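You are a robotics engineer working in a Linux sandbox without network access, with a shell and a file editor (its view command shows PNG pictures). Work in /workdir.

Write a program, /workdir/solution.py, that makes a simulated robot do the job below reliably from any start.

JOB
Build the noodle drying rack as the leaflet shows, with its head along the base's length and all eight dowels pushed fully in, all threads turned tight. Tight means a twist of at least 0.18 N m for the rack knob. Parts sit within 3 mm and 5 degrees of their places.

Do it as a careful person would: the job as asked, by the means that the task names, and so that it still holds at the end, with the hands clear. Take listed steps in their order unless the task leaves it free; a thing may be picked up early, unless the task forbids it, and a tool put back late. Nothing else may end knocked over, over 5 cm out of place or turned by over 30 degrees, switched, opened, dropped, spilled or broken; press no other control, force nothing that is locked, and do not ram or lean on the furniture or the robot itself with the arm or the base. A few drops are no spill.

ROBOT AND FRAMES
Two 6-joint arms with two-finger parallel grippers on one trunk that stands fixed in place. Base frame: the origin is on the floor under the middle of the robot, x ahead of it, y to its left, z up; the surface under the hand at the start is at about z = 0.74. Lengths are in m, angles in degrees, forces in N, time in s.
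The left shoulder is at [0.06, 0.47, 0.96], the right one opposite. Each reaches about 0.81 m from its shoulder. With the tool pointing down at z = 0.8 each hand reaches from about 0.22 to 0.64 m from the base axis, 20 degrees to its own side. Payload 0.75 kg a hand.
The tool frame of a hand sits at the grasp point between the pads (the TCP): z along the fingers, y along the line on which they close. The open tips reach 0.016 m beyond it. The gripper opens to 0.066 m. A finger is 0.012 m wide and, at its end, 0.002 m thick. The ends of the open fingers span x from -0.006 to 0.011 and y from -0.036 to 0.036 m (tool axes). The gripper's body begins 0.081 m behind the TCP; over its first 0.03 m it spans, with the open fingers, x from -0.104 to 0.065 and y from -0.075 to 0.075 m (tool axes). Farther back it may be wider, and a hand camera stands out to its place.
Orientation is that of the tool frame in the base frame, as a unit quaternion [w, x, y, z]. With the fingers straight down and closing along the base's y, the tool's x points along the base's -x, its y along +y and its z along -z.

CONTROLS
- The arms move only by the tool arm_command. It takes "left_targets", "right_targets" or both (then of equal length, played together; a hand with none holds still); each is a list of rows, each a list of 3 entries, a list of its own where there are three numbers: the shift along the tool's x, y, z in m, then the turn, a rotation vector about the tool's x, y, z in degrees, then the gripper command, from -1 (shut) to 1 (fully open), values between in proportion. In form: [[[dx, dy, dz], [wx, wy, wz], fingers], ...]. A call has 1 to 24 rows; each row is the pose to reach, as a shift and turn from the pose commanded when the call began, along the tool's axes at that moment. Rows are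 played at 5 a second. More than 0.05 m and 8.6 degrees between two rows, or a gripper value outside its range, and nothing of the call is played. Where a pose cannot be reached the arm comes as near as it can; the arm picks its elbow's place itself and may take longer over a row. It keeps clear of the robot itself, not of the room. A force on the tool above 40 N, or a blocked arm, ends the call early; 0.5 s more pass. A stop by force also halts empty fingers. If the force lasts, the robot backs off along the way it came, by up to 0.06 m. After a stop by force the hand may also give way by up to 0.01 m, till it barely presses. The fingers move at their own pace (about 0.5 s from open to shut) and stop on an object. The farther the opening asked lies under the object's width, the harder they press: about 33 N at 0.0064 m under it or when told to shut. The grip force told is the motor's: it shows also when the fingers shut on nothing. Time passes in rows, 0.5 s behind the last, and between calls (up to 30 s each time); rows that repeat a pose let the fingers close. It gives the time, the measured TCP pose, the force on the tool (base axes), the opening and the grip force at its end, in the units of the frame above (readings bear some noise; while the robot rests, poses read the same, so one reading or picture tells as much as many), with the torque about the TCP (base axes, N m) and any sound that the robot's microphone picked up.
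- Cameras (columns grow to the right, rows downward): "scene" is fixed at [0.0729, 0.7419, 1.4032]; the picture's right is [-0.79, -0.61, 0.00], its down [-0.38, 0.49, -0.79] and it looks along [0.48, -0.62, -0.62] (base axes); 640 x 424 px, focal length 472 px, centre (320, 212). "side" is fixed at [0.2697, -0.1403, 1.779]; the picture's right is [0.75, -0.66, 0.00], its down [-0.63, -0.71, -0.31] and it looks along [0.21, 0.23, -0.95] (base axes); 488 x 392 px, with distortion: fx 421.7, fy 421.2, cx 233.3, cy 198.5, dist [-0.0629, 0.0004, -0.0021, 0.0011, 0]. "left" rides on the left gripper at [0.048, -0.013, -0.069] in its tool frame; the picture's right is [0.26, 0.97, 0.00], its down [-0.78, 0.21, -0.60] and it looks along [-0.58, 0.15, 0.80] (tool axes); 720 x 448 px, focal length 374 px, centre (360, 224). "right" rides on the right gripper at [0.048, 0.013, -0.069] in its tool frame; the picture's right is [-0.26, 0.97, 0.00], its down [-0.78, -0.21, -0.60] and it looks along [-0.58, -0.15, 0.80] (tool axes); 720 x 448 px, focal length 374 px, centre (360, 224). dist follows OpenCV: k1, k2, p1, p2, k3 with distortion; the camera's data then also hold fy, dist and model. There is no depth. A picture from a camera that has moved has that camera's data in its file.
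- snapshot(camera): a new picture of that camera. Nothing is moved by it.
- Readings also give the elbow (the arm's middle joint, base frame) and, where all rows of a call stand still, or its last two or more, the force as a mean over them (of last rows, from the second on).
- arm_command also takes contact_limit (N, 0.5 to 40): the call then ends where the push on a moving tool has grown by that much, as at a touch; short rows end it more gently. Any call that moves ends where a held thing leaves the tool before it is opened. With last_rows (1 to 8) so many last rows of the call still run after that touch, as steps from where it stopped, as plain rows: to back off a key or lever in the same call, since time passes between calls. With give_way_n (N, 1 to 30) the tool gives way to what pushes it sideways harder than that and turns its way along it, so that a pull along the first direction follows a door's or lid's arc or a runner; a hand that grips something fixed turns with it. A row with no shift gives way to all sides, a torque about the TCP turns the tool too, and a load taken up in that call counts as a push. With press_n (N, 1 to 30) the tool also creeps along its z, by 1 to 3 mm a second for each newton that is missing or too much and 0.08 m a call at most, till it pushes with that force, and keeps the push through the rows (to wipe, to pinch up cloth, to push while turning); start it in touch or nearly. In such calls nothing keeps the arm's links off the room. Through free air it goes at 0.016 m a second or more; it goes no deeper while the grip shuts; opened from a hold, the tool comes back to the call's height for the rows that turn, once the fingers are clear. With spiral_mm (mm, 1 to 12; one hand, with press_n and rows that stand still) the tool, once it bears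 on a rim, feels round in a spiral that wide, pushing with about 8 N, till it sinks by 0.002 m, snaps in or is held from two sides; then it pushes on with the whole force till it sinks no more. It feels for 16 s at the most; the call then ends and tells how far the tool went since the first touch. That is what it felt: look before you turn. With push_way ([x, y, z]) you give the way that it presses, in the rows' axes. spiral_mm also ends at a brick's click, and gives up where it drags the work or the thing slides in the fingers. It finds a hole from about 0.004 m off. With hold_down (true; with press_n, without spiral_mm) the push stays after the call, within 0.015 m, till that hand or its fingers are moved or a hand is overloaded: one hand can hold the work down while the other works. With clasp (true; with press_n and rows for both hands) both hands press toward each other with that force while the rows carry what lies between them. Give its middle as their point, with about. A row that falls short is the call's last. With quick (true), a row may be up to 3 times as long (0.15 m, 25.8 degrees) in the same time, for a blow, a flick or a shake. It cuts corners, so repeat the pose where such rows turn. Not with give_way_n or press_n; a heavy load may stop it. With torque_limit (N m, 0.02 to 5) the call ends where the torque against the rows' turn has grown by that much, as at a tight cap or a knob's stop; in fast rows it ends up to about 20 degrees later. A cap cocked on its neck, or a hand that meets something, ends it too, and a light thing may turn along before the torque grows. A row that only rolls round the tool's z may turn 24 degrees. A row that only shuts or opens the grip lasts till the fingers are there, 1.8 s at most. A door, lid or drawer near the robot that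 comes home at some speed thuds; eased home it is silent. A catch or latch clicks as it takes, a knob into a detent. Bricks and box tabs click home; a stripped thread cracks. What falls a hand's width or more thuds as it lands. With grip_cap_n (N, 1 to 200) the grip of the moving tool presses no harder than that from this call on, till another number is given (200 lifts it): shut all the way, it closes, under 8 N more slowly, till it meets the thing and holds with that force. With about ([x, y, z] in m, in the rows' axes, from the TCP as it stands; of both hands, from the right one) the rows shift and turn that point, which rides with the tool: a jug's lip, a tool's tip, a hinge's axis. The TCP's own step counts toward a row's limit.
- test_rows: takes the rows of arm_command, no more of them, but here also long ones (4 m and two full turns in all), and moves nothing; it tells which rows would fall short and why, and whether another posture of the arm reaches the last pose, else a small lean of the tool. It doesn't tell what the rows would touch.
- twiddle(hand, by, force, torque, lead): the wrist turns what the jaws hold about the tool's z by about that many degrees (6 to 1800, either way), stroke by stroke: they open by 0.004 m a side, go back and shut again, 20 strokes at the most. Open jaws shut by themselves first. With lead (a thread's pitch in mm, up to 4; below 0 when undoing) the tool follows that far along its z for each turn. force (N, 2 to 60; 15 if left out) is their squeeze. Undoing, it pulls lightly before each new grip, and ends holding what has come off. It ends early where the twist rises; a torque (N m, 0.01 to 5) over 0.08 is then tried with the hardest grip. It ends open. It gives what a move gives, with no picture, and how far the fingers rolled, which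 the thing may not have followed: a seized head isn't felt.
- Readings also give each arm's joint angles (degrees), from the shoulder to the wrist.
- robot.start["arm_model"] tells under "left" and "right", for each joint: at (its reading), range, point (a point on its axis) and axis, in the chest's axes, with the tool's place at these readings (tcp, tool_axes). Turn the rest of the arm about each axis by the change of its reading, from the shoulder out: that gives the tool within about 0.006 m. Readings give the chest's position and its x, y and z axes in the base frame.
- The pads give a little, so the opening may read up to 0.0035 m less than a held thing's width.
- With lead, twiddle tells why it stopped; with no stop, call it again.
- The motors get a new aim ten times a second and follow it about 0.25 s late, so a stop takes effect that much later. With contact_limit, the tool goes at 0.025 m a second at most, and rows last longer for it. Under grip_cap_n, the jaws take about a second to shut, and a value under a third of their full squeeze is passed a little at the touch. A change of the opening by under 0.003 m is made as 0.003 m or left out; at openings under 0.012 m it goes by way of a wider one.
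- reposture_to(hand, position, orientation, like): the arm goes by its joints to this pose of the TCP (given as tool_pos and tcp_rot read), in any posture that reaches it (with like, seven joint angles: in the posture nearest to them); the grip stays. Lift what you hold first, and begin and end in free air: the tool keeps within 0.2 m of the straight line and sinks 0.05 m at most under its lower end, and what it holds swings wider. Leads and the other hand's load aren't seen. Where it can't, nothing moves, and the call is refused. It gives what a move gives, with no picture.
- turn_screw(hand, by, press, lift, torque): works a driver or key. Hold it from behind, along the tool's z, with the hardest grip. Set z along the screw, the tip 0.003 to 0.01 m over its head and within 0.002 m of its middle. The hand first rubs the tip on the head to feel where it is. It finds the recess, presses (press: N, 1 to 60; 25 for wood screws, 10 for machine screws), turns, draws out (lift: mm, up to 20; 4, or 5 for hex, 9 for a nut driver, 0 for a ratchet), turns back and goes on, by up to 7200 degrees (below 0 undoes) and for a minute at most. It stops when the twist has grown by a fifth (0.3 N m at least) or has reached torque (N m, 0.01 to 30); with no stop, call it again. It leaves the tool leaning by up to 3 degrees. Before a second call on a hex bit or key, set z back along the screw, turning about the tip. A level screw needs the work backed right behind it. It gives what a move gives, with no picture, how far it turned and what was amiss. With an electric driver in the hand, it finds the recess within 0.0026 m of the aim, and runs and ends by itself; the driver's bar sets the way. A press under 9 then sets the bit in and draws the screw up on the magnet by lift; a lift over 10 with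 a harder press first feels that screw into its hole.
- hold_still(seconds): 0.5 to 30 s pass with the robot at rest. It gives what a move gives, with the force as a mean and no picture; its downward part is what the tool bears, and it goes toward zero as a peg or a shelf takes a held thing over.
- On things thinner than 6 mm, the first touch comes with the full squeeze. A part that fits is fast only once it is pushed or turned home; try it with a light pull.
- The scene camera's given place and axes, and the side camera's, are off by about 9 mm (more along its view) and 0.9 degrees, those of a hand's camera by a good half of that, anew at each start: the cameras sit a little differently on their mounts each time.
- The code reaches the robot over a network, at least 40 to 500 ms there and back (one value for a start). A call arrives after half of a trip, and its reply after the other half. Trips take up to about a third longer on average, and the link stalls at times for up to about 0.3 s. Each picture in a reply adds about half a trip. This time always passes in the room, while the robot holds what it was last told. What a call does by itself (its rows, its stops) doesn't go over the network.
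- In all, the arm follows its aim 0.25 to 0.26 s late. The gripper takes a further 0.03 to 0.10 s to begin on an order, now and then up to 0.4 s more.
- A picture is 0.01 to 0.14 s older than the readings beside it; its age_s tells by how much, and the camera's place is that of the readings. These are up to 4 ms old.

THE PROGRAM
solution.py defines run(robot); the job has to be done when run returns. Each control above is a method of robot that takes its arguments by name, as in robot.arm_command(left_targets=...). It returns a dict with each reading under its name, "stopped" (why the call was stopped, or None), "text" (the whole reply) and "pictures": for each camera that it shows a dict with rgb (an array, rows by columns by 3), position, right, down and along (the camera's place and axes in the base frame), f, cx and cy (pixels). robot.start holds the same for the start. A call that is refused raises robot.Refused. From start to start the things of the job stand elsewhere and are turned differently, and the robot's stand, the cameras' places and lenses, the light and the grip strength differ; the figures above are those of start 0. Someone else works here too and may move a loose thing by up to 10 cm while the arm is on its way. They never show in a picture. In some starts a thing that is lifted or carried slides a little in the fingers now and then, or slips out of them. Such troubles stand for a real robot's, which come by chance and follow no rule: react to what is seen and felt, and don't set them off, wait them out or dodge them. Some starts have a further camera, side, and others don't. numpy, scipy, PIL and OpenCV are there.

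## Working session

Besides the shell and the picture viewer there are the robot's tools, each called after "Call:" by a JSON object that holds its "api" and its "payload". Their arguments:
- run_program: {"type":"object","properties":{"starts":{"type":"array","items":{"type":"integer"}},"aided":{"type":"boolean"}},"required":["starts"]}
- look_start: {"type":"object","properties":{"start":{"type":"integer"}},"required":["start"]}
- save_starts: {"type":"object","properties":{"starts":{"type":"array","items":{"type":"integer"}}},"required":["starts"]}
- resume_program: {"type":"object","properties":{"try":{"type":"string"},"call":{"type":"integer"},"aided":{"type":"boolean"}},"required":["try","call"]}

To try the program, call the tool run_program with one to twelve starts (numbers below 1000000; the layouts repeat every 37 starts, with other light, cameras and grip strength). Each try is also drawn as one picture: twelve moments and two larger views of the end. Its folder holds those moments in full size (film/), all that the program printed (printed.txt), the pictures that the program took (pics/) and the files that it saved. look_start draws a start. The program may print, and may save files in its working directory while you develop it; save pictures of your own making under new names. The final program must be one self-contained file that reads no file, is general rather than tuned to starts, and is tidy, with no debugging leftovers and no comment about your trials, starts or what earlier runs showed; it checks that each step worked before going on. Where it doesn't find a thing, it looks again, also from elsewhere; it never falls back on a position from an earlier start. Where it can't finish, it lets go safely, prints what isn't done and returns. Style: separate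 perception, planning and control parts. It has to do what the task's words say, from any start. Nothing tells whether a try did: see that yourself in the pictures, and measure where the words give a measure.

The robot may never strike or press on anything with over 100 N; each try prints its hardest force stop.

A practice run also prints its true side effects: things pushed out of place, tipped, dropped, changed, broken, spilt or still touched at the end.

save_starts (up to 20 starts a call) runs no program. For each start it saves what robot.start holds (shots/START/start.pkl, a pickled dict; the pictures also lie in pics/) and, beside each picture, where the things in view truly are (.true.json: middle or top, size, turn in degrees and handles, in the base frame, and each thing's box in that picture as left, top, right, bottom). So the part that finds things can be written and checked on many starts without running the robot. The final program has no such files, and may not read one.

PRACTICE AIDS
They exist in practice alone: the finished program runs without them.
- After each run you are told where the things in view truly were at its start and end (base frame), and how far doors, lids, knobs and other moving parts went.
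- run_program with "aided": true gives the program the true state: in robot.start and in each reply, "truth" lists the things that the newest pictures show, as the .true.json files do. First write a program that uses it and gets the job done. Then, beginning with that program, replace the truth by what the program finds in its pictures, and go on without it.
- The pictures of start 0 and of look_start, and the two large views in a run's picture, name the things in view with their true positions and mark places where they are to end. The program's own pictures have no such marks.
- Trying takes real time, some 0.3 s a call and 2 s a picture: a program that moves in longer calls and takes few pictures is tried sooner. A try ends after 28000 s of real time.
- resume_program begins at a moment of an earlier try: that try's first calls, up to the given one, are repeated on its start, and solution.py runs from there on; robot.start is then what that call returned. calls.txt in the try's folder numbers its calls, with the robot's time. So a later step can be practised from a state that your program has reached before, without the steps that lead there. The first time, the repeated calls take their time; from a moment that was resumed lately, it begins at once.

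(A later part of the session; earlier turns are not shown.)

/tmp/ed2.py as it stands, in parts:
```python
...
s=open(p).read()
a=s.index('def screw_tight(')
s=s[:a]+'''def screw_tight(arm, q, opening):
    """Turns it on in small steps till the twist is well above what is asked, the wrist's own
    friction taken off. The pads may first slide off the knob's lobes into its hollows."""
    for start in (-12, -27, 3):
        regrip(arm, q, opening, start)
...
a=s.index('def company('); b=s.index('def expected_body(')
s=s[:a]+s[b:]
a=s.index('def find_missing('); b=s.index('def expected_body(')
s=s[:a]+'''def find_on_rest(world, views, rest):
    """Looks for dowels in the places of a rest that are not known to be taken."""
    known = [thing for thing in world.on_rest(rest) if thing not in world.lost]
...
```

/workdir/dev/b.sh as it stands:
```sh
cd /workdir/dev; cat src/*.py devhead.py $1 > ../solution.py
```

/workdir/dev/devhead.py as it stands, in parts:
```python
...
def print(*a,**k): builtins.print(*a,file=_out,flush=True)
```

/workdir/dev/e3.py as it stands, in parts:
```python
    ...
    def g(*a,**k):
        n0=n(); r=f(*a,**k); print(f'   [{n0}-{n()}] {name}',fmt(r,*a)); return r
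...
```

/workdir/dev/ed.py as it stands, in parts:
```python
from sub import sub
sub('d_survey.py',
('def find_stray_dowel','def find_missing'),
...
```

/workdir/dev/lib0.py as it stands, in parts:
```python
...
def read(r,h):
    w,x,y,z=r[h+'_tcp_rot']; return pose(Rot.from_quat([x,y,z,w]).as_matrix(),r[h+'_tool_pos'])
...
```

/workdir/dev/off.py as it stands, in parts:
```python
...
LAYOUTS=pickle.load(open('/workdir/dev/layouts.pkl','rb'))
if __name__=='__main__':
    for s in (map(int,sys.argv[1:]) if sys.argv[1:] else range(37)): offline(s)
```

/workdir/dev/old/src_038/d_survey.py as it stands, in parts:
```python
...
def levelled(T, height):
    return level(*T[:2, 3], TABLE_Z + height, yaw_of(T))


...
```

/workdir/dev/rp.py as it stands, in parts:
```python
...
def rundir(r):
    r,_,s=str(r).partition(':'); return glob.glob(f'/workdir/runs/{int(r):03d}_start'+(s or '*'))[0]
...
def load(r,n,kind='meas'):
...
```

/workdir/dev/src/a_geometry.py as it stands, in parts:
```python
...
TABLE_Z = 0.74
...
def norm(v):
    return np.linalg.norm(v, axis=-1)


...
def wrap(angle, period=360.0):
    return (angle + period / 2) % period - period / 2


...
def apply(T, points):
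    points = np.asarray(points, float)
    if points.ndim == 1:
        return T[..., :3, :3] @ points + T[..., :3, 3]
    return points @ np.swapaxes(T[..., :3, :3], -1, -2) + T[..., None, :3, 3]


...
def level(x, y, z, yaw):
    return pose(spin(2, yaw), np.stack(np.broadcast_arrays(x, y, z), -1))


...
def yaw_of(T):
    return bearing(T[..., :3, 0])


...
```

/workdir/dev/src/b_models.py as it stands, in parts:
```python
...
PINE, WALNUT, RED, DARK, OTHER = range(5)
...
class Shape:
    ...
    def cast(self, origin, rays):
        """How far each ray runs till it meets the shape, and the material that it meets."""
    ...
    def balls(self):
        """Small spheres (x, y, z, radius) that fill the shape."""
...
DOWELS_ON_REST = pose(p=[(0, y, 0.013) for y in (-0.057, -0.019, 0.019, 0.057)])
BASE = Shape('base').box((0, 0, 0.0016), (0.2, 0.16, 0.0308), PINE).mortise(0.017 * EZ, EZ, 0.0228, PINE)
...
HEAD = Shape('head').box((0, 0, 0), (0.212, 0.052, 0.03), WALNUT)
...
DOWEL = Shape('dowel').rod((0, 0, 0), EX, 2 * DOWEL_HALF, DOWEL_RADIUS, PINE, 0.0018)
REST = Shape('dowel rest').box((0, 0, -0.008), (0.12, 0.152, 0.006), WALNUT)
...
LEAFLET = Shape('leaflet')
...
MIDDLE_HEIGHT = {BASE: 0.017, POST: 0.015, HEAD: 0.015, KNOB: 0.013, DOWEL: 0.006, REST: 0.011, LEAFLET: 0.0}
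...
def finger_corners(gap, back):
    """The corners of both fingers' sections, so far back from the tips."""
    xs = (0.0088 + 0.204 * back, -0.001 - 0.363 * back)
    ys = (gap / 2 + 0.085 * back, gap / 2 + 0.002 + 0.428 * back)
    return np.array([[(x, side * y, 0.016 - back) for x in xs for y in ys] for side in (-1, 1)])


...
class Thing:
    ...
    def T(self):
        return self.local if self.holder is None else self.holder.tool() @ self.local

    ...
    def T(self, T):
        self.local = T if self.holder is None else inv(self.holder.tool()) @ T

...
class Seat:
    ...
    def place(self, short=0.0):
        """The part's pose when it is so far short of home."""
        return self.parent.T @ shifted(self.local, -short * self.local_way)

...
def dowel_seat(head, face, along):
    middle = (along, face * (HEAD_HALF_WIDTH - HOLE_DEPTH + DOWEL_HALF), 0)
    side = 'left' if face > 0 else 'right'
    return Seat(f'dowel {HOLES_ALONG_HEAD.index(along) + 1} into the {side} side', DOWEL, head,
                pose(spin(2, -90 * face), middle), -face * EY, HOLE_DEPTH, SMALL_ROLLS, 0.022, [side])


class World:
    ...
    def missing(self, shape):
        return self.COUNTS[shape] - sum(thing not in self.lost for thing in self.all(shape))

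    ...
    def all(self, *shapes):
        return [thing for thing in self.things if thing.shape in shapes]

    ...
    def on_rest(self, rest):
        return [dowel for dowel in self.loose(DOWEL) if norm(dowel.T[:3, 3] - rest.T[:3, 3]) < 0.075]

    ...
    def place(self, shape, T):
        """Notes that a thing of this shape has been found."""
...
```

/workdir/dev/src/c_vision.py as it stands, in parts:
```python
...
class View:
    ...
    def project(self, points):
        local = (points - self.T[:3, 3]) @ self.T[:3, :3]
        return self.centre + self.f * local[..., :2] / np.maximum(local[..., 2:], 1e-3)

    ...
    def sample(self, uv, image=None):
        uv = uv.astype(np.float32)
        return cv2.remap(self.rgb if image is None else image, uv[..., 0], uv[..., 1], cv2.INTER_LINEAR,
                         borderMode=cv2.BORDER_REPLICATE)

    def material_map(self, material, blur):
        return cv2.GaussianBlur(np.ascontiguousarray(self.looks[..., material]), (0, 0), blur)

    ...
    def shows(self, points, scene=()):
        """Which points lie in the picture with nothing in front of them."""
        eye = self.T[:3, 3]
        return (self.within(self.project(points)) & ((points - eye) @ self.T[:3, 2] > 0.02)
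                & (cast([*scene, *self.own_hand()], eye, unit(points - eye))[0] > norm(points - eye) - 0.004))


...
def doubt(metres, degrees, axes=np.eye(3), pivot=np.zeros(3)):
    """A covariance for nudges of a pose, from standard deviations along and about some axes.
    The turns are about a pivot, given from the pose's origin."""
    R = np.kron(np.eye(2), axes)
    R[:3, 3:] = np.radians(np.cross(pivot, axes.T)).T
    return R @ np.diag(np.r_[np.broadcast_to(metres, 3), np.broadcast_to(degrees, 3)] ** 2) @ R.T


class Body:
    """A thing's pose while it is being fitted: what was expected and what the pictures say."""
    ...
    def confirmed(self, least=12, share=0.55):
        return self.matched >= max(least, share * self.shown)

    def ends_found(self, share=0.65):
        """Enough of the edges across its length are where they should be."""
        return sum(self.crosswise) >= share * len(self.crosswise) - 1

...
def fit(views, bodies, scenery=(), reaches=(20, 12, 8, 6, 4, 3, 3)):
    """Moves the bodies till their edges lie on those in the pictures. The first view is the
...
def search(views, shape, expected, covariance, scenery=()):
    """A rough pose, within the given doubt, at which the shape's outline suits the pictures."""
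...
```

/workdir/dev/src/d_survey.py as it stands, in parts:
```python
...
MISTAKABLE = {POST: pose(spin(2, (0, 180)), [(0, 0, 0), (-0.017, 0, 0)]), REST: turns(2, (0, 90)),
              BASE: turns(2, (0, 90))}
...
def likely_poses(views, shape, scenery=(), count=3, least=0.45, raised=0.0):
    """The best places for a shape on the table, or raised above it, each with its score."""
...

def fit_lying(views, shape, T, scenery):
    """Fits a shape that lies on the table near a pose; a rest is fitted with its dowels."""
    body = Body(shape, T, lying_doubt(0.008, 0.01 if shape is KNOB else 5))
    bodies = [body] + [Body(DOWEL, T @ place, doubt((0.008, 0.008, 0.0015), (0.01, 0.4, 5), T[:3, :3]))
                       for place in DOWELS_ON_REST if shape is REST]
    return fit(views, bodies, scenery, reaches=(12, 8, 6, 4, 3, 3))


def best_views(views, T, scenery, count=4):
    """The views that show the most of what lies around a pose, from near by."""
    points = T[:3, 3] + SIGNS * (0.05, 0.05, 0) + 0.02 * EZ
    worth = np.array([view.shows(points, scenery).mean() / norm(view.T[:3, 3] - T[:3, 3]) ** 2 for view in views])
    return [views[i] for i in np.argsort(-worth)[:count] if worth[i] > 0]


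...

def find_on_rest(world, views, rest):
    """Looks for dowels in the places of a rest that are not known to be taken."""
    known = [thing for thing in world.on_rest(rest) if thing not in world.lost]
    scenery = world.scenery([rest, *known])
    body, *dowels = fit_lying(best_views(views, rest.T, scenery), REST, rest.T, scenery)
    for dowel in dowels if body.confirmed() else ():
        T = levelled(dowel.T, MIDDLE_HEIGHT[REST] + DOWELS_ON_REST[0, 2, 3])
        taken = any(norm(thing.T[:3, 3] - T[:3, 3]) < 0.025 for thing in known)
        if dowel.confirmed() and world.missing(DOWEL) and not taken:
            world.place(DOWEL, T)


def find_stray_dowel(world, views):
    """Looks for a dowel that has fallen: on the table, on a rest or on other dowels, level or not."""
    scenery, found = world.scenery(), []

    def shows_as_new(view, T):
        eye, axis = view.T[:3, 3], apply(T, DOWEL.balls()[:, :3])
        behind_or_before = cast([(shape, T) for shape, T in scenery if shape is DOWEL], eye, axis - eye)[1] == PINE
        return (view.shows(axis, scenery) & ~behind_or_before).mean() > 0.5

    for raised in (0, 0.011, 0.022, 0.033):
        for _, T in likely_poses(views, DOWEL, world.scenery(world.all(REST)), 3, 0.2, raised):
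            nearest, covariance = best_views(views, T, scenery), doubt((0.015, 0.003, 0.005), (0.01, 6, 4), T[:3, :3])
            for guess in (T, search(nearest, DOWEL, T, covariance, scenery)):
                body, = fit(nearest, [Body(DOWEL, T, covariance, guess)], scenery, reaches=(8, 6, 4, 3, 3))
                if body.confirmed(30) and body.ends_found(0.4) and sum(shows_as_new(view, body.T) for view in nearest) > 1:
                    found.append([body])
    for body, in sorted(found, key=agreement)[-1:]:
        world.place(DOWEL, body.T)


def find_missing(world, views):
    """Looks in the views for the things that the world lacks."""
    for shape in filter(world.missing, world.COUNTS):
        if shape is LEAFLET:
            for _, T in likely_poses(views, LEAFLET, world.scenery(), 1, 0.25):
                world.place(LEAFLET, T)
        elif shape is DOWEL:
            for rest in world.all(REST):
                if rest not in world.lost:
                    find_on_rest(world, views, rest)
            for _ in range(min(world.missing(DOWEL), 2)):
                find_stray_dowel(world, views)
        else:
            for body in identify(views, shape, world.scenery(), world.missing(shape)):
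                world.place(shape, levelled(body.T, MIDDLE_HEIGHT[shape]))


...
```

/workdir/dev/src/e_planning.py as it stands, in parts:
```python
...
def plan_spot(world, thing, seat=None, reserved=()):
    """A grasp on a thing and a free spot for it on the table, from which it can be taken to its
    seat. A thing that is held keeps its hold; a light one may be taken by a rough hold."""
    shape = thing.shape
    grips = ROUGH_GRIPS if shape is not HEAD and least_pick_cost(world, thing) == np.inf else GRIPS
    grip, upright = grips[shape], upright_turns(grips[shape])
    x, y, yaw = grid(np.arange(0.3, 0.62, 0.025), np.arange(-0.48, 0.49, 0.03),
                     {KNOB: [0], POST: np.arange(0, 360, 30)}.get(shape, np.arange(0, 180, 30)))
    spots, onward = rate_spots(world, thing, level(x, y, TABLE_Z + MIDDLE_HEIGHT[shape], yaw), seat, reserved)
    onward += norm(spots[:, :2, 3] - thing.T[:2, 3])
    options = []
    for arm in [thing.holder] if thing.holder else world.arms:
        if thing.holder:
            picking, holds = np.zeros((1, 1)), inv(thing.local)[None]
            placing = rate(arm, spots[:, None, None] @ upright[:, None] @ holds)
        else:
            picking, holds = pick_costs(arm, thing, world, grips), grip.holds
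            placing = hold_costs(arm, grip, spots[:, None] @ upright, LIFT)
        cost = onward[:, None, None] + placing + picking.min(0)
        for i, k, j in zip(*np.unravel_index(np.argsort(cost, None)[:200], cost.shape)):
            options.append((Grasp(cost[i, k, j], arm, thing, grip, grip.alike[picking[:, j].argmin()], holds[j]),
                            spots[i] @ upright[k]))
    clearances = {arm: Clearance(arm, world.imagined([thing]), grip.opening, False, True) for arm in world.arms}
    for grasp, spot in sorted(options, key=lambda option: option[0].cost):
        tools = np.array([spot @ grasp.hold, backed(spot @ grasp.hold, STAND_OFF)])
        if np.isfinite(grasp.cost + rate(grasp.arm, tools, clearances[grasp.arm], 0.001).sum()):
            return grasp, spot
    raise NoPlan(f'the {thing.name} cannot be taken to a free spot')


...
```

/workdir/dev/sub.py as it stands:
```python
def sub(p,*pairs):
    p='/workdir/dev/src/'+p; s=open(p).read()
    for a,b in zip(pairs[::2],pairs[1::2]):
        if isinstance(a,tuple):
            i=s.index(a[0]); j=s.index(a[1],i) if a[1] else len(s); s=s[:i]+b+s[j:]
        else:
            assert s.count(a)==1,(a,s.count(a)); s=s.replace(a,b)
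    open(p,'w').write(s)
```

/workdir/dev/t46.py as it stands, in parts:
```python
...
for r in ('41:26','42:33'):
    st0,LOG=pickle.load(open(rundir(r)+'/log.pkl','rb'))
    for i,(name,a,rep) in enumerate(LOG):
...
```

```bash
cd /workdir/dev; export OMP_NUM_THREADS=1; cat > t52.py <<'EOF'
from rp import *
import os
from multiprocessing import Pool
G=find_on_rest.__globals__
def truths(r,V):
    st0,LOG=pickle.load(open(rundir(r)+'/log.pkl','rb')); out=[]
    for v in V:
        out+=[x for x in LOG[v.n-1][2].get('truth',[]) if x['name']=='dowel']
    return out
def err(T,TR):
    if not TR: return None
    x=min(TR,key=lambda x:norm(np.array(x['centre'])-T[:3,3])); d=np.array(x['centre'])-T[:3,3]; a=d@T[:3,0]
    return round(1000*a),round(1000*norm(d-a*T[:3,0])),round(wrap(x['yaw']-yaw_of(T),180)),round(x['tilt'])
def piney(views,T,scenery):
    out=[]
    for view in views:
        eye,axis=view.T[:3,3],apply(T,DOWEL.balls()[:,:3]); sh=view.shows(axis,scenery)
        out.append((int(sh.sum()),round(float(view.sample(view.project(axis)[None],view.material_map(PINE,.5))[0][sh].mean()),2) if sh.any() else None))
    return out
def one(j):
    r,n=j; W,V,th,H=load(r,n,'find'); TR=truths(r,V); out=[]
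    f0=G['fit_lying']; cur=[]
    def spy(views,shape,T,scenery):
        B=f0(views,shape,T,scenery)
        if sys._getframe(1).f_code.co_name=='find_on_rest' and B[0].confirmed():
            for b in B[1:]:
                e=err(b.T,TR)
                if b.confirmed() or e and abs(e[0])<15 and e[1]<8: out.append((r,n,int(b.matched),int(b.shown),int(sum(b.crosswise)),len(b.crosswise),piney(views,b.T,scenery),e))
        return B
    G['fit_lying']=spy; G['find_stray_dowel']=lambda *a:None
    find_missing(W,V); G['fit_lying']=f0
    return out
if __name__=='__main__':
    jobs=[(d.split('/')[3].replace('_start',':'),int(d.split('_')[-1][:-4])) for d in sorted(glob.glob('/workdir/runs/043_*/find_*.pkl'))]
    R=sum(Pool(2).map(one,jobs),[]); pickle.dump(R,open('x52.pkl','wb')); print(len(jobs),len(R))
    for x in R:
        good=x[-1] and abs(x[-1][0])<10 and x[-1][1]<8
        P=sorted([p for k,p in x[6] if k>=4])
        if not good or x[4]<.55*x[5] or x[2]<.6*x[3] or len(P)<2 or P[-2]<.5: print('GOOD' if good else 'BAD ',*x)
EOF
time python t52.py
```

```text
49 207
BAD  043:0 356 39 39 21 21 [(9, 0.93)] (1, 8, -1, 9)
GOOD 043:0 356 54 54 14 14 [(9, 0.94)] (1, 7, 0, 9)
BAD  043:0 356 30 30 11 11 [(4, 0.94)] (2, 8, -1, 9)
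GOOD 043:0 356 209 210 57 57 [(9, 0.91), (3, 0.75), (5, 0.48)] (-5, 4, -1, 9)
GOOD 043:0 356 242 243 61 61 [(9, 0.93), (3, 0.88), (9, 0.43)] (-5, 4, -1, 9)
BAD  043:0 416 116 122 35 35 [(9, 0.94), (9, 0.93)] (1, 9, 0, 9)
BAD  043:0 416 120 123 38 38 [(9, 0.93), (9, 0.93)] (1, 9, 0, 9)
BAD  043:0 416 130 130 39 39 [(9, 0.94), (9, 0.94)] (2, 8, 0, 9)
BAD  043:0 416 123 145 39 42 [(9, 0.89), (9, 0.89)] (2, 8, -1, 9)
BAD  043:0 416 133 178 9 35 [(8, 0.7), (3, 0.91), (5, 0.92)] (-51, 5, 0, 81)
BAD  043:0 449 83 83 30 30 [(9, 0.89), (6, 0.93), (5, 0.91)] (4, 9, -1, 9)
BAD  043:0 449 57 57 30 30 [(9, 0.88), (1, 0.96), (2, 0.92)] (5, 9, -1, 9)
BAD  043:0 449 28 28 18 18 [(9, 0.91), (0, None), (0, None)] (5, 9, -1, 9)
GOOD 043:0 449 16 18 9 11 [(9, 0.89), (0, None), (0, None)] (-2, 7, -2, 9)
BAD  043:0 449 163 259 11 37 [(2, 0.44), (8, 0.67), (7, 0.42), (9, 0.71)] (-59, 4, 0, 81)
BAD  043:0 56 259 294 78 82 [(9, 0.71), (9, 0.83), (2, 0.94), (9, 0.9)] (-2, 10, -1, 9)
BAD  043:0 56 272 315 81 83 [(9, 0.68), (9, 0.84), (4, 0.92), (9, 0.9)] (-2, 10, 0, 9)
BAD  043:0 56 320 363 82 84 [(9, 0.7), (9, 0.87), (6, 0.91), (9, 0.91)] (-1, 10, 0, 9)
BAD  043:0 56 339 384 76 80 [(9, 0.55), (9, 0.81), (8, 0.82), (9, 0.84)] (-1, 9, 0, 9)
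BAD  043:0 681 32 57 10 17 [(9, 0.77), (0, None)] (0, 16, -1, 9)
BAD  043:0 681 72 95 20 23 [(6, 0.83), (5, 0.85)] (-1, 14, 0, 9)
GOOD 043:0 747 75 306 30 72 [(9, 0.38), (9, 0.33), (9, 0.52)] (0, 3, 9, 9)
BAD  043:0 747 304 307 73 73 [(9, 0.72), (9, 0.72), (9, 0.75)] (0, 10, 0, 9)
BAD  043:37 55 264 299 80 82 [(9, 0.72), (9, 0.85), (3, 0.93), (9, 0.84)] (-1, 12, -1, 9)
BAD  043:37 55 280 319 82 82 [(9, 0.65), (9, 0.87), (5, 0.92), (9, 0.83)] (0, 11, -1, 9)
BAD  043:37 55 321 368 75 84 [(9, 0.71), (9, 0.9), (7, 0.9), (9, 0.86)] (0, 11, -1, 9)
BAD  043:37 55 342 390 75 81 [(9, 0.54), (9, 0.89), (8, 0.79), (9, 0.83)] (0, 11, -1, 9)
GOOD 043:38 406 186 259 3 57 [(9, 0.67), (9, 0.74), (6, 0.74)] (-6, 0, 0, 63)
GOOD 043:40 377 64 65 17 18 [(9, 0.89)] (-6, 3, -1, 9)
GOOD 043:40 377 31 32 14 14 [(9, 0.85)] (-4, 2, -1, 9)
GOOD 043:40 377 33 33 15 15 [(9, 0.88)] (-5, 2, -1, 9)
GOOD 043:40 377 55 55 18 18 [(9, 0.77)] (-3, 1, 0, 9)
GOOD 043:45 322 43 43 22 22 [(9, 0.87), (0, None)] (4, 4, 0, 9)
GOOD 043:45 322 28 28 19 19 [(9, 0.86), (0, None)] (3, 3, 1, 9)
GOOD 043:45 322 27 27 20 20 [(9, 0.83), (0, None)] (3, 2, 1, 9)
GOOD 043:46 364 22 22 15 15 [(9, 0.86)] (0, 1, 0, 9)
GOOD 043:46 364 21 21 14 14 [(9, 0.83)] (0, 1, 1, 9)
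GOOD 043:46 364 18 18 10 10 [(9, 0.77)] (0, 1, 2, 9)
GOOD 043:46 364 19 19 10 10 [(9, 0.78)] (-1, 1, 1, 9)
GOOD 043:46 510 65 67 23 24 [(4, 0.89), (0, None), (2, 0.81)] (3, 1, 1, 9)
GOOD 043:46 510 98 98 24 24 [(6, 0.87), (0, None), (3, 0.77)] (3, 1, 1, 9)
GOOD 043:47 374 250 271 63 72 [(8, 0.37), (9, 0.31), (9, 0.37)] (-3, 0, 0, 6)
GOOD 043:47 374 59 59 11 11 [(6, 0.92), (0, None)] (2, 2, -1, 9)
GOOD 043:47 374 0 0 0 0 [(0, None), (0, None)] (-3, 1, 0, 9)
GOOD 043:48 381 22 22 13 13 [(9, 0.83), (0, None), (0, None)] (-3, 4, 0, 9)
BAD  043:49 340 128 132 35 39 [(9, 0.91), (9, 0.79)] (-5, 10, -3, 9)
BAD  043:49 340 68 69 34 34 [(9, 0.91), (9, 0.82)] (-5, 10, -1, 9)
BAD  043:49 340 74 75 37 38 [(9, 0.89), (9, 0.82)] (-5, 10, -1, 9)
BAD  043:49 340 109 109 32 32 [(7, 0.83), (9, 0.79)] (-4, 10, -1, 9)
GOOD 043:49 450 52 54 12 12 [(8, 0.88)] (-8, 5, -1, 9)
GOOD 043:49 450 15 15 9 9 [(6, 0.85)] (-8, 4, 0, 9)
GOOD 043:49 450 17 17 10 10 [(3, 0.89)] (-8, 4, 1, 9)
GOOD 043:49 450 2 9 2 8 [(0, None)] (-9, 4, 0, 9)
BAD  043:49 55 243 272 60 71 [(9, 0.79), (3, 0.84), (9, 0.91), (4, 0.89)] (-11, 4, 0, 9)
BAD  043:49 55 294 302 62 69 [(9, 0.76), (3, 0.94), (9, 0.87), (6, 0.88)] (-10, 3, 0, 9)
BAD  043:49 55 318 340 65 76 [(9, 0.75), (4, 0.92), (9, 0.89), (9, 0.86)] (-10, 3, 0, 9)
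BAD  043:50 614 14 18 10 10 [(9, 0.07)] (-291, 189, 45, 9)
BAD  043:51 545 14 18 10 10 [(9, 0.09)] (-319, 204, 14, 9)
BAD  043:51 545 16 19 9 9 [(9, 0.09)] (-318, 193, 13, 9)
BAD  043:51 545 15 19 9 9 [(9, 0.13)] (-319, 187, 13, 9)
BAD  043:51 545 17 18 10 10 [(9, 0.16)] (-321, 188, 13, 9)
BAD  043:51 545 191 279 9 70 [(6, 0.81), (9, 0.64), (9, 0.77)] (-17, 4, -1, 99)
BAD  043:51 594 171 262 7 70 [(7, 0.61), (9, 0.58), (8, 0.61)] (-19, 3, -1, 99)
BAD  043:51 610 13 17 10 10 [(9, 0.09)] (-318, 203, 14, 9)
BAD  043:51 610 12 18 8 10 [(9, 0.06)] (-318, 192, 14, 9)
BAD  043:51 610 13 17 10 10 [(9, 0.11)] (-319, 187, 14, 9)
BAD  043:51 610 13 18 10 11 [(9, 0.12)] (-319, 190, 14, 9)
BAD  043:51 610 214 308 17 72 [(9, 0.81), (9, 0.67), (9, 0.9)] (23, 2, -1, 99)
BAD  043:51 626 42 67 15 40 [(9, 0.73), (9, 0.73), (2, 0.88)] (13, 5, 0, 99)
real	1m52.499s
user	3m25.103s
sys	0m2.980s
```

```bash
cd /workdir/dev; export OMP_NUM_THREADS=1; python - <<'EOF'
from sub import sub
sub('d_survey.py',
('def find_on_rest','def find_missing'),
'''def is_new_dowel(body, views, scenery, lengths):
    """Whether a fitted dowel is a real one: its ends are found, and pine shows along it where no
    other pine is known to be. Over all views, so many of its lengths must be seen."""
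    axis, looks = apply(body.T, DOWEL.balls()[:, :3]), []
    for view in views:
        eye = view.T[:3, 3]
        clear = view.shows(axis, scenery) & (cast(scenery, eye, axis - eye)[1] != PINE)
        looks += list(view.sample(view.project(axis)[None], view.material_map(PINE, 0.5))[0, clear])
    return body.confirmed(20) and body.ends_found(0.5) and len(looks) > lengths * len(axis) and np.mean(looks) > 0.23


def find_on_rest(world, views, rest):
    """Looks for dowels in the places of a rest that are not known to be taken."""
    known = [thing for thing in world.on_rest(rest) if thing not in world.lost]
    scenery = world.scenery([rest, *known])
    nearest = best_views(views, rest.T, scenery)
    body, *dowels = fit_lying(nearest, REST, rest.T, scenery)
    for dowel in dowels if body.confirmed() else ():
        T = levelled(dowel.T, MIDDLE_HEIGHT[REST] + DOWELS_ON_REST[0, 2, 3])
        taken = any(norm(thing.T[:3, 3] - T[:3, 3]) < 0.025 for thing in known)
        if world.missing(DOWEL) and not taken and is_new_dowel(dowel, nearest, scenery, 0.5):
            world.place(DOWEL, T)


def find_stray_dowel(world, views):
    """Looks for a dowel that has fallen: on the table, on a rest or on other dowels, level or not."""
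    scenery, found = world.scenery(), []
    for raised in (0, 0.011, 0.022, 0.033):
        for _, T in likely_poses(views, DOWEL, world.scenery(world.all(REST)), 3, 0.2, raised):
            nearest, covariance = best_views(views, T, scenery), doubt((0.02, 0.003, 0.005), (0.01, 9, 4), T[:3, :3])
            for guess in (T, search(nearest, DOWEL, T, covariance, scenery)):
                body, = fit(nearest, [Body(DOWEL, T, covariance, guess)], scenery, reaches=(8, 6, 4, 3, 3))
                if is_new_dowel(body, nearest, scenery, 1.1):
                    found.append([body])
    for body, in sorted(found, key=agreement)[-1:]:
        world.place(DOWEL, body.T)


''')
EOF
cat > t53.py <<'EOF'
from t52 import *
import time
def one(j):
    r,n=j; W,V,th,H=load(r,n,'find'); TR=truths(r,V); old=[t for t in W.things if t not in W.lost]; t0=time.time()
    find_missing(W,V)
    new=[t for t in W.things if t not in W.lost and t not in old]
    return r,n,len(V),{s.name:W.missing(s) for s in W.COUNTS if W.missing(s)},[err(t.T,TR) for t in new if t.shape is DOWEL],[round(float(np.degrees(t.T[2,0]))) for t in new if t.shape is DOWEL and abs(t.T[2,0])>.02],round(time.time()-t0)
if __name__=='__main__':
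    jobs=[(d.split('/')[3].replace('_start',':'),int(d.split('_')[-1][:-4])) for p in sys.argv[1:] for d in sorted(glob.glob(f'/workdir/runs/{p}/find_*.pkl'))]
    for x in Pool(2).map(one,jobs,1):
        if x[1]>60 or x[3] or any(abs(e[0])>13 or e[1]>13 for e in x[4]): print(*x)
EOF
time python t53.py '043_*' 042_start45
```

```text
043:0 356 3 {} [(-5, 5, 0, 19)] [16] 8
043:0 416 3 {} [(-5, 5, 0, 81)] [] 8
043:0 449 9 {} [(-6, 4, 0, 19), (-4, 3, -1, 9), (-4, 4, 0, 81)] [16] 23
043:0 681 3 {} [(5, 10, 0, 110)] [] 7
043:0 747 3 {} [(0, 11, 0, 9), (0, 10, 0, 9)] [-2] 10
043:38 406 3 {} [(0, 3, 0, 63)] [] 9
043:38 564 3 {} [(3, 2, 0, 77)] [15] 8
043:39 598 3 {} [(3, 3, 1, 16)] [-12] 9
043:40 377 6 {} [(-5, 2, -1, 9), (-5, 2, -1, 9), (-4, 2, 0, 9)] [] 3
043:40 436 3 {} [(-5, 2, -1, 9), (-4, 2, 0, 56)] [] 2
043:45 322 6 {} [(3, 4, 1, 9), (2, 4, 1, 9), (2, 4, 0, 9), (1, 3, 1, 19)] [] 3
043:45 636 6 {} [(3, 0, 1, 9)] [] 4
043:46 364 3 {} [(1, 5, 1, 9), (0, 5, 0, 9), (0, 5, 0, 9)] [] 2
043:46 510 3 {} [(2, 0, 0, 158)] [] 7
043:47 374 3 {} [(-3, 1, 0, 55)] [] 7
043:47 605 6 {} [(-2, 4, 0, 45), (-2, 2, 0, 9)] [10] 12
043:48 381 9 {} [(-1, 4, 0, 99), (-2, 3, 0, 9), (-2, 3, 0, 9), (-2, 3, 0, 9)] [] 13
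043:48 454 6 {} [(-3, 5, 1, 99), (-3, 5, 0, 9), (-2, 4, 0, 9)] [] 12
043:49 143 3 {} [] [] 1
043:49 340 6 {} [(-8, 2, -1, 9), (-7, 1, -1, 9), (-7, 2, -1, 9), (-6, 1, -1, 9)] [] 3
043:49 450 6 {} [(-9, 2, -1, 9), (-9, 1, -1, 9)] [] 3
043:49 593 3 {} [(-9, 7, 0, 9)] [] 1
043:50 614 3 {} [(1, 1, 0, 133)] [] 7
043:50 633 6 {'dowel': 1} [] [] 9
043:50 639 3 {} [] [] 2
043:50 655 3 {} [(-8, 9, 0, 133)] [2] 6
043:50 662 3 {} [(-24, 16, 1, 133)] [4] 5
043:50 695 15 {} [(-3, 6, 0, 133)] [] 12
043:51 526 3 {} [(-4, 9, 3, 15)] [8] 7
043:51 53 20 {'dowel rest': 1, 'dowel': 4} [(-3, 1, 0, 9), (-3, 1, 0, 9), (-3, 2, 0, 9), (-1, 2, 0, 9)] [] 30
043:51 545 3 {} [(-4, 4, 0, 99)] [-2] 8
043:51 594 3 {} [(-3, 3, -1, 99)] [] 8
043:51 610 3 {} [(-4, 2, -1, 99)] [] 10
043:51 626 6 {'dowel': 2} [] [] 14
043:51 635 3 {} [] [] 2
043:51 672 15 {} [] [] 2
043:51 708 15 {} [] [] 2
043:51 90 12 {} [(4, 3, 0, 9), (3, 3, 0, 9), (4, 4, 0, 9), (5, 4, 0, 9)] [] 3
042:45 461 2 {} [(0, 1, 0, 45)] [] 5
042:45 466 2 {} [(1, 1, 2, 45)] [-2] 5
042:45 502 14 {} [(2, 2, 1, 45)] [] 11
042:45 533 14 {} [(1, 1, 1, 45)] [] 12
042:45 537 2 {} [(4, 8, 4, 45)] [-4] 5
042:45 541 2 {} [(3, 4, 1, 45)] [] 5
042:45 574 14 {} [(2, 1, 1, 45)] [] 11
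042:45 607 14 {} [(1, 1, 1, 45)] [] 12
042:45 611 2 {} [(1, 2, 2, 45)] [] 5
042:45 615 2 {} [(2, 2, 2, 45)] [] 5
042:45 645 14 {} [(2, 2, 1, 45)] [] 11
042:45 677 14 {} [(1, 1, 1, 45)] [] 12
042:45 681 2 {} [(2, 0, 1, 45)] [] 6
042:45 685 2 {} [(2, 1, 1, 45)] [] 6
042:45 718 14 {} [(2, 1, 1, 45)] [] 12
042:45 749 14 {} [(2, 1, 1, 45)] [] 13
042:45 753 2 {} [(1, 1, 1, 45)] [] 5
042:45 757 2 {} [(2, 2, 1, 45)] [] 5
042:45 789 14 {} [(3, 3, 1, 45)] [] 13
042:45 821 14 {} [(0, 0, 1, 45)] [] 12
042:45 826 2 {} [(2, 1, 0, 45)] [] 6
042:45 830 2 {} [(1, 1, 1, 45)] [] 5
042:45 861 14 {} [(1, 2, 1, 45)] [] 10
042:45 895 14 {} [(1, 2, 1, 45)] [] 10
real	5m13.854s
user	10m10.887s
sys	0m3.522s
```

```bash
cd /workdir/dev; export OMP_NUM_THREADS=1; python - <<'EOF'
from sub import sub
sub('e_planning.py',
'''    seat. A thing that is held keeps its hold; a light one may be taken by a rough hold."""
    shape = thing.shape
''','''    seat. A thing that is held keeps its hold; a light one may be taken by a rough hold. As the
    fingertips reach below a held dowel, that is let go just above the table."""
    shape = thing.shape
    z = TABLE_Z + MIDDLE_HEIGHT[shape] + (0.005 if shape is DOWEL and thing.holder else 0)
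''',
"level(x, y, TABLE_Z + MIDDLE_HEIGHT[shape], yaw), seat, reserved)","level(x, y, z, yaw), seat, reserved)")
EOF
cat > t54.py <<'EOF'
from rp import *
import time
for r,n in (('43:0',465),('42:43',383),('41:35',418),('43:37',415)):
    W,V,th,H=load(r,n); d=th[1]; a=d.holder
    seat=dowel_seat(W.one(HEAD),1 if a.side=='left' else -1,0.088)
    for s in (seat,None):
        t0=time.time()
        try: g,spot=plan_spot(W,d,s); print(r,n,g.cost,spot[:3,3],yaw_of(spot),time.time()-t0, 'tips z',apply(spot@g.hold,finger_corners(.012,0).reshape(-1,3))[:,2].min())
        except NoPlan as e: print(r,n,e)
W,V,th,H=load('43:51',53,'find')
for sh in (BASE,LEAFLET):
    pass
for _, T in likely_poses(V, LEAFLET, W.scenery(), 1, 0.25): W.place(LEAFLET, T)
sc=W.scenery()
for s,T in likely_poses(V,REST,sc,4,0.1):
    nearest=best_views(V,T,sc); F=[fit_lying(nearest,REST,T@k,sc) for k in MISTAKABLE[REST]]
    print('  ',round(float(s),2),T[:2,3].round(3),yaw_of(T).round(),[[(int(b.matched),int(b.shown)) for b in f] for f in F])
EOF
python t54.py; cat off.py | head -80
```

```text
43:0 465 the dowel cannot be taken to a free spot
43:0 465 the dowel cannot be taken to a free spot
42:43 383 the dowel cannot be taken to a free spot
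42:43 383 the dowel cannot be taken to a free spot
41:35 418 the dowel cannot be taken to a free spot
41:35 418 the dowel cannot be taken to a free spot
43:37 415 the dowel cannot be taken to a free spot
43:37 415 the dowel cannot be taken to a free spot
   0.7 [0.524 0.344] 84.0 [[(200, 225), (322, 326), (346, 349), (348, 353), (290, 306)], [(76, 295), (64, 251), (11, 239), (46, 349), (137, 356)]]
   0.61 [ 0.592 -0.26 ] 176.0 [[(85, 278), (123, 379), (48, 315), (49, 272), (69, 277)], [(99, 301), (111, 341), (134, 331), (141, 323), (85, 273)]]
   0.41 [ 0.664 -0.264] 4.0 [[(21, 294), (43, 241), (34, 243), (36, 332), (57, 396)], [(57, 275), (0, 280), (225, 257), (271, 278), (74, 271)]]
   0.4 [ 0.42  -0.312] 156.0 [[(11, 322), (17, 327), (18, 301), (7, 264), (16, 244)], [(4, 360), (12, 283), (30, 342), (29, 338), (22, 323)]]
# offline run of the planner: perfect arms, true places
exec(open("/workdir/dev/dl.py").read())
import traceback
class Sim(Arm):
    def anchor(s): s.aim=s.q
    def motors(s): return s.q
    def go_by_joints(s,q): s.q=s.aim=q
    def gap(s): return s.g
    def aim_for(s,q,*a): return q
    def grips(s,w): s.g=w; return True
    def send(s,aims,**o):
        N[0]+=1; N[1]+=len(s.spaced(aims)); s.q=s.aim=aims[-1]
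        if s.opening: s.g=s.opening
def offline(s):
    global search,Arm,measure,stand_out,press_between,screw_down,screw_tight,wiggle,N
    st=start(s); R=FakeRobot(st); Arm=Sim; J=Job(R); W=J.world; N=[0,0]; log=[]
    for a in J.arms: a.q=np.array(st[a.side+'_joint angles'])[Kinematics.USED]; a.g=FULL_GAP; a.anchor(); J.cameras[a].view=lambda a=a:Thing(KNOB,a.tool())
    W.things=LAY[s]=[Thing(SH[n],T) for n,T in LAYOUTS[s]]
    W.fitted.append(W.one(BASE)); W.front=FRONTS.get(s,level(.25,0,TABLE_Z,0))
    if SEED:
        rnd=np.random.default_rng([SEED,s]); t=W.one([HEAD,HEAD,POST,KNOB,BASE][rnd.integers(5)])
        for _ in range(200):
            T=nudged(t.T,np.r_[rnd.uniform(.04,.1)*spin(2,rnd.uniform(0,360))[:,0],0,0,rnd.uniform(-40,40)])
            if gaps(t.shape,T[None],[x for x in W.things if x is not t]).min()>.003 and W.overhang(t.shape,T)<0: break
        t.T=T; log.append(f'[{t.name} {T[0,3]:.2f} {T[1,3]:.2f} {yaw_of(T):.0f}]')
    def measure(world,views,things,hands=()):
        B=[Body(t.shape,t.T,np.eye(6)) for t in things]
        for b in B: b.matched=b.shown=50
        return B
    press_between=lambda a,b,way,travel,most:a.glide(shifted(a.tool(),way*travel)); stand_out=lambda *a:0; wiggle=lambda *a:0
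    rnd2=np.random.default_rng([SEED,s,1]); search=lambda v,sh,T,*a:nudged(T,rnd2.normal(size=6)*(.012,.012,0,0,0,5)*(SEED>0))
    screw_down=screw_tight=lambda *a:0
    J.survey=J.park_all; ins=J.inspect
    J.inspect=lambda seat,part,v:(-THREAD_TRAVEL,0) if part in W.fitted else ins(seat,part,v)
    sa,sl,tk=J.set_aside,J.slide,J.take
    J.set_aside=lambda t,*a:(log.append('aside:'+t.name),sa(t,*a))
    J.slide=lambda t,g,w:(sl(t,g,w),log.append(f'slide{t.name[0]}{g.arm.side[0].upper()}({w[-1,0,3]:.2f},{w[-1,1,3]:.2f},{wrap(yaw_of(t.T),180):.0f})'))
    J.take=lambda g:(log.append(f'{g.thing.name[0]}{g.arm.side[0].upper()}{g.cost:.0f}'),tk(g))
    t0=time.time()
    try:
        for k,(name,step) in enumerate(J.steps()):
            if k<=int(os.environ.get('LAST',99)): step()
    except Trouble as e:
        log.append(f'FAIL {name}: {e}')
        if len(sys.argv)==2:
            tb=sys.exc_info()[2]; ex=[]
            while tb:
                f=tb.tb_frame; print(f.f_code.co_name,tb.tb_lineno,end=' > '); tb=tb.tb_next
                if f.f_code.co_name=='plan_route': L=f.f_locals; ex=[(L['arm'],L['goal'])]; print(L['start'],L['goal'],L['ends'])
            plot(W,ex)
    print(s,*log,N,f'{time.time()-t0:.0f}s',flush=True)
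    return J
import os; SEED=int(os.environ.get('SEED',0)); FRONTS=pickle.load(open('/workdir/dev/fronts.pkl','rb'))
SH={x.name:x for x in World.COUNTS}; LAY={}
LAYOUTS=pickle.load(open('/workdir/dev/layouts.pkl','rb'))
if __name__=='__main__':
    for s in (map(int,sys.argv[1:]) if sys.argv[1:] else range(37)): offline(s)
```

```bash
cd /workdir/dev; export OMP_NUM_THREADS=1; python - <<'EOF'
from sub import sub
sub('e_planning.py',"(0.005 if shape is DOWEL and thing.holder else 0)","(0.009 if shape is DOWEL and thing.holder else 0)")
EOF
python t54.py | head -8; sed -i 's/for b in B: b.matched=b.shown=50/for b in B: b.matched=b.shown=50/' off.py; (time python off.py $(seq 0 2 36)) > o1.txt 2>&1 & cd /workdir/dev; (time python off.py $(seq 1 2 36)) > o2.txt 2>&1; wait; cat o1.txt o2.txt | cut -c1-220
```

```text
43:0 465 0.073574421139022 [0.375 0.12  0.755] 0.0 0.21155333518981934 tips z 0.7430721602041296
43:0 465 0.07181234243247081 [0.375 0.12  0.755] 0.0 0.13535666465759277 tips z 0.7430721602041296
42:43 383 0.12355304909794498 [0.525 0.06  0.755] -60.00000000000002 0.13982558250427246 tips z 0.7430721602041296
42:43 383 0.12355304909794498 [0.525 0.06  0.755] -60.00000000000002 0.12422037124633789 tips z 0.7430721602041296
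41:35 418 0.1455847020414843 [0.525 0.06  0.755] -60.00000000000002 0.14152288436889648 tips z 0.7430721602041296
41:35 418 0.1455847020414843 [0.525 0.06  0.755] -60.00000000000002 0.12340760231018066 tips z 0.7430721602041296
43:37 415 0.0868694962820834 [0.4   0.12  0.755] 0.0 0.14701151847839355 tips z 0.7430721602041296
43:37 415 0.08389370506934717 [0.375 0.12  0.755] 0.0 0.1237647533416748 tips z 0.7430721602041296
0 pL1 aside:head hR1 aside:knob kL1 slidebL(0.37,-0.05,-31) slidebR(0.37,-0.07,-9) hR1 kL1 dL1 FAIL dowel 1 into the left side: the dowel did not go into its hole [140, 1495] 7s
2 pL1 slidebL(0.36,-0.07,0) hR1 kL1 dL0 FAIL dowel 1 into the left side: the dowel did not go into its hole [100, 1093] 5s
4 pL1 aside:knob kL1 slidebR(0.35,-0.06,-9) hR1 kL1 dL0 FAIL dowel 1 into the left side: the dowel did not go into its hole [112, 1177] 3s
6 pL1 slidebR(0.36,-0.06,-9) hR1 kL1 dL1 FAIL dowel 1 into the left side: the dowel did not go into its hole [100, 1086] 3s
8 pL1 slidebR(0.35,-0.07,-9) hR1 kR0 dL1 FAIL dowel 1 into the left side: the dowel did not go into its hole [100, 1129] 4s
10 pL1 slidebR(0.38,-0.08,0) hR1 kR0 dL1 FAIL dowel 1 into the left side: the dowel did not go into its hole [98, 1103] 5s
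12 pL1 aside:knob kL0 slidebL(0.40,0.13,6) aside:head hR1 slidebL(0.38,-0.04,0) hR1 kL1 dL1 FAIL dowel 1 into the left side: the dowel did not go into its hole [140, 1643] 24s
14 pL1 slidebL(0.40,-0.07,9) hR1 kL1 dL1 FAIL dowel 1 into the left side: the dowel did not go into its hole [100, 1095] 3s
16 pL1 slidebL(0.40,-0.10,9) hR1 kL1 dL1 FAIL dowel 1 into the left side: the dowel did not go into its hole [99, 1084] 3s
18 pL1 aside:head hR1 slidebR(0.38,-0.10,27) hR1 kR1 dL0 FAIL dowel 1 into the left side: the dowel did not go into its hole [112, 1211] 5s
20 pL5 aside:head hR1 slidebR(0.39,-0.11,9) hR1 kR0 dL1 FAIL dowel 1 into the left side: the dowel did not go into its hole [105, 1164] 6s
22 pL1 slidebR(0.37,-0.08,27) hR1 kL1 dL1 FAIL dowel 1 into the left side: the dowel did not go into its hole [98, 1064] 4s
24 pL1 slidebR(0.37,-0.06,18) slidehL(0.54,-0.05,86) hR2 kL1 dL1 FAIL dowel 1 into the left side: the dowel did not go into its hole [115, 1278] 7s
26 pL1 aside:head hR1 aside:knob kR1 slidebR(0.36,-0.04,0) hR1 kR1 dL1 FAIL dowel 1 into the left side: the dowel did not go into its hole [122, 1306] 18s
28 pL1 aside:knob kR0 slidebR(0.36,-0.08,-29) slidebR(0.37,-0.07,-9) hR1 kR1 dL1 FAIL dowel 1 into the left side: the dowel did not go into its hole [125, 1517] 8s
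30 pR6 aside:knob kR0 slidebR(0.38,-0.07,47) slidebR(0.39,-0.11,27) hR1 kR0 dL1 FAIL dowel 1 into the left side: the dowel did not go into its hole [122, 1538] 7s
32 pL1 aside:head hR1 slidebL(0.36,-0.07,-0) hR1 kL1 dL1 FAIL dowel 1 into the left side: the dowel did not go into its hole [112, 1262] 5s
34 pL1 slidebL(0.42,0.10,-18) hL1 kL1 dL0 FAIL dowel 1 into the left side: the dowel did not go into its hole [97, 1054] 4s
36 pL1 aside:knob kL0 slidebR(0.37,-0.07,-9) hR1 kL1 dL1 FAIL dowel 1 into the left side: the dowel did not go into its hole [113, 1200] 5s

real	2m6.866s
user	2m1.218s
sys	0m2.685s
1 pL1 aside:head hR1 aside:knob kR0 slidebL(0.40,-0.10,18) hR1 kR0 dL1 FAIL dowel 1 into the left side: the dowel did not go into its hole [125, 1392] 5s
3 pL1 aside:head hR1 aside:knob kL0 slidebL(0.38,-0.08,18) hR1 kL2 dL1 FAIL dowel 1 into the left side: the dowel did not go into its hole [125, 1340] 4s
5 pL2 aside:head hR1 slidebR(0.40,-0.14,27) hR1 kR0 dL1 FAIL dowel 1 into the left side: the dowel did not go into its hole [112, 1230] 6s
7 pL2 aside:head hR1 slidebR(0.39,-0.10,27) hR1 kL2 dL0 FAIL dowel 1 into the left side: the dowel did not go into its hole [112, 1201] 6s
9 pL1 slidebR(0.41,0.13,-18) aside:head hR1 hL1 kL1 dL1 FAIL dowel 1 into the left side: the dowel did not go into its hole [109, 1226] 13s
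11 pL2 aside:head hR1 aside:knob kR0 slidebR(0.40,-0.14,27) hR1 kR0 dL1 FAIL dowel 1 into the left side: the dowel did not go into its hole [120, 1343] 6s
13 pL1 slidebR(0.38,-0.10,27) hR1 kL3 dL1 FAIL dowel 1 into the left side: the dowel did not go into its hole [99, 1102] 6s
15 pL1 aside:head hR1 slidebR(0.44,-0.10,-5) slidebR(0.44,-0.10,9) hR1 kR3 dL1 FAIL dowel 1 into the left side: the dowel did not go into its hole [124, 1409] 5s
17 pL1 aside:knob kR1 slidebR(0.35,-0.07,-9) hR1 kR0 dL1 FAIL dowel 1 into the left side: the dowel did not go into its hole [112, 1268] 6s
19 pL1 slidebR(0.35,-0.03,0) hR1 kR1 dL0 FAIL dowel 1 into the left side: the dowel did not go into its hole [99, 1133] 5s
21 pL1 aside:knob kR1 slidebL(0.39,-0.08,0) hR1 kR1 dL1 FAIL dowel 1 into the left side: the dowel did not go into its hole [113, 1257] 7s
23 pL1 aside:knob kL0 slidebL(0.35,0.04,9) hR2 kL1 dL1 FAIL dowel 1 into the left side: the dowel did not go into its hole [111, 1283] 5s
25 pL1 slidebR(0.40,-0.13,18) hR1 kR1 dL2 FAIL dowel 1 into the left side: the dowel did not go into its hole [99, 1101] 6s
27 pL5 aside:head hR1 aside:knob kR0 slidebR(0.39,-0.11,27) hR1 kR0 dL1 FAIL dowel 1 into the left side: the dowel did not go into its hole [120, 1306] 7s
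29 pL1 aside:knob kR0 slidebR(0.36,-0.07,-0) hR1 kR0 dL1 FAIL dowel 1 into the left side: the dowel did not go into its hole [111, 1271] 7s
31 pL1 slidebL(0.36,-0.04,0) hR1 kL1 dL1 FAIL dowel 1 into the left side: the dowel did not go into its hole [99, 1160] 6s
33 pL1 aside:head hR1 slidebL(0.36,-0.04,0) hR1 kR2 dL1 FAIL dowel 1 into the left side: the dowel did not go into its hole [111, 1255] 11s
35 pL1 aside:head hR1 aside:knob kR0 slidebL(0.36,-0.06,-0) hR1 kR1 dL0 FAIL dowel 1 into the left side: the dowel did not go into its hole [124, 1410] 5s

real	1m56.359s
user	1m51.792s
sys	0m2.319s
```

```bash
cd /workdir/dev; export OMP_NUM_THREADS=1; sed -i 's/a.glide(shifted(a.tool(),way\*travel)); stand_out/a.glide(shifted(a.tool(),way*travel)) or True; stand_out/' off.py;  (time python off.py $(seq 0 2 36)) > o1.txt 2>&1 & cd /workdir/dev; (time python off.py $(seq 1 2 36)) > o2.txt 2>&1; wait; cat o1.txt o2.txt | grep -c "dL.*dR\|dR.*dL"; grep -h "FAIL\|Error\|real" o1.txt o2.txt | cut -c1-220; echo 'dict(drop=0.3)' > cfg.txt; sh b.sh e3.py; python -c "import ast;ast.parse(open('/workdir/solution.py').read())"
```

```text
37
real	2m58.856s
real	2m47.988s
```

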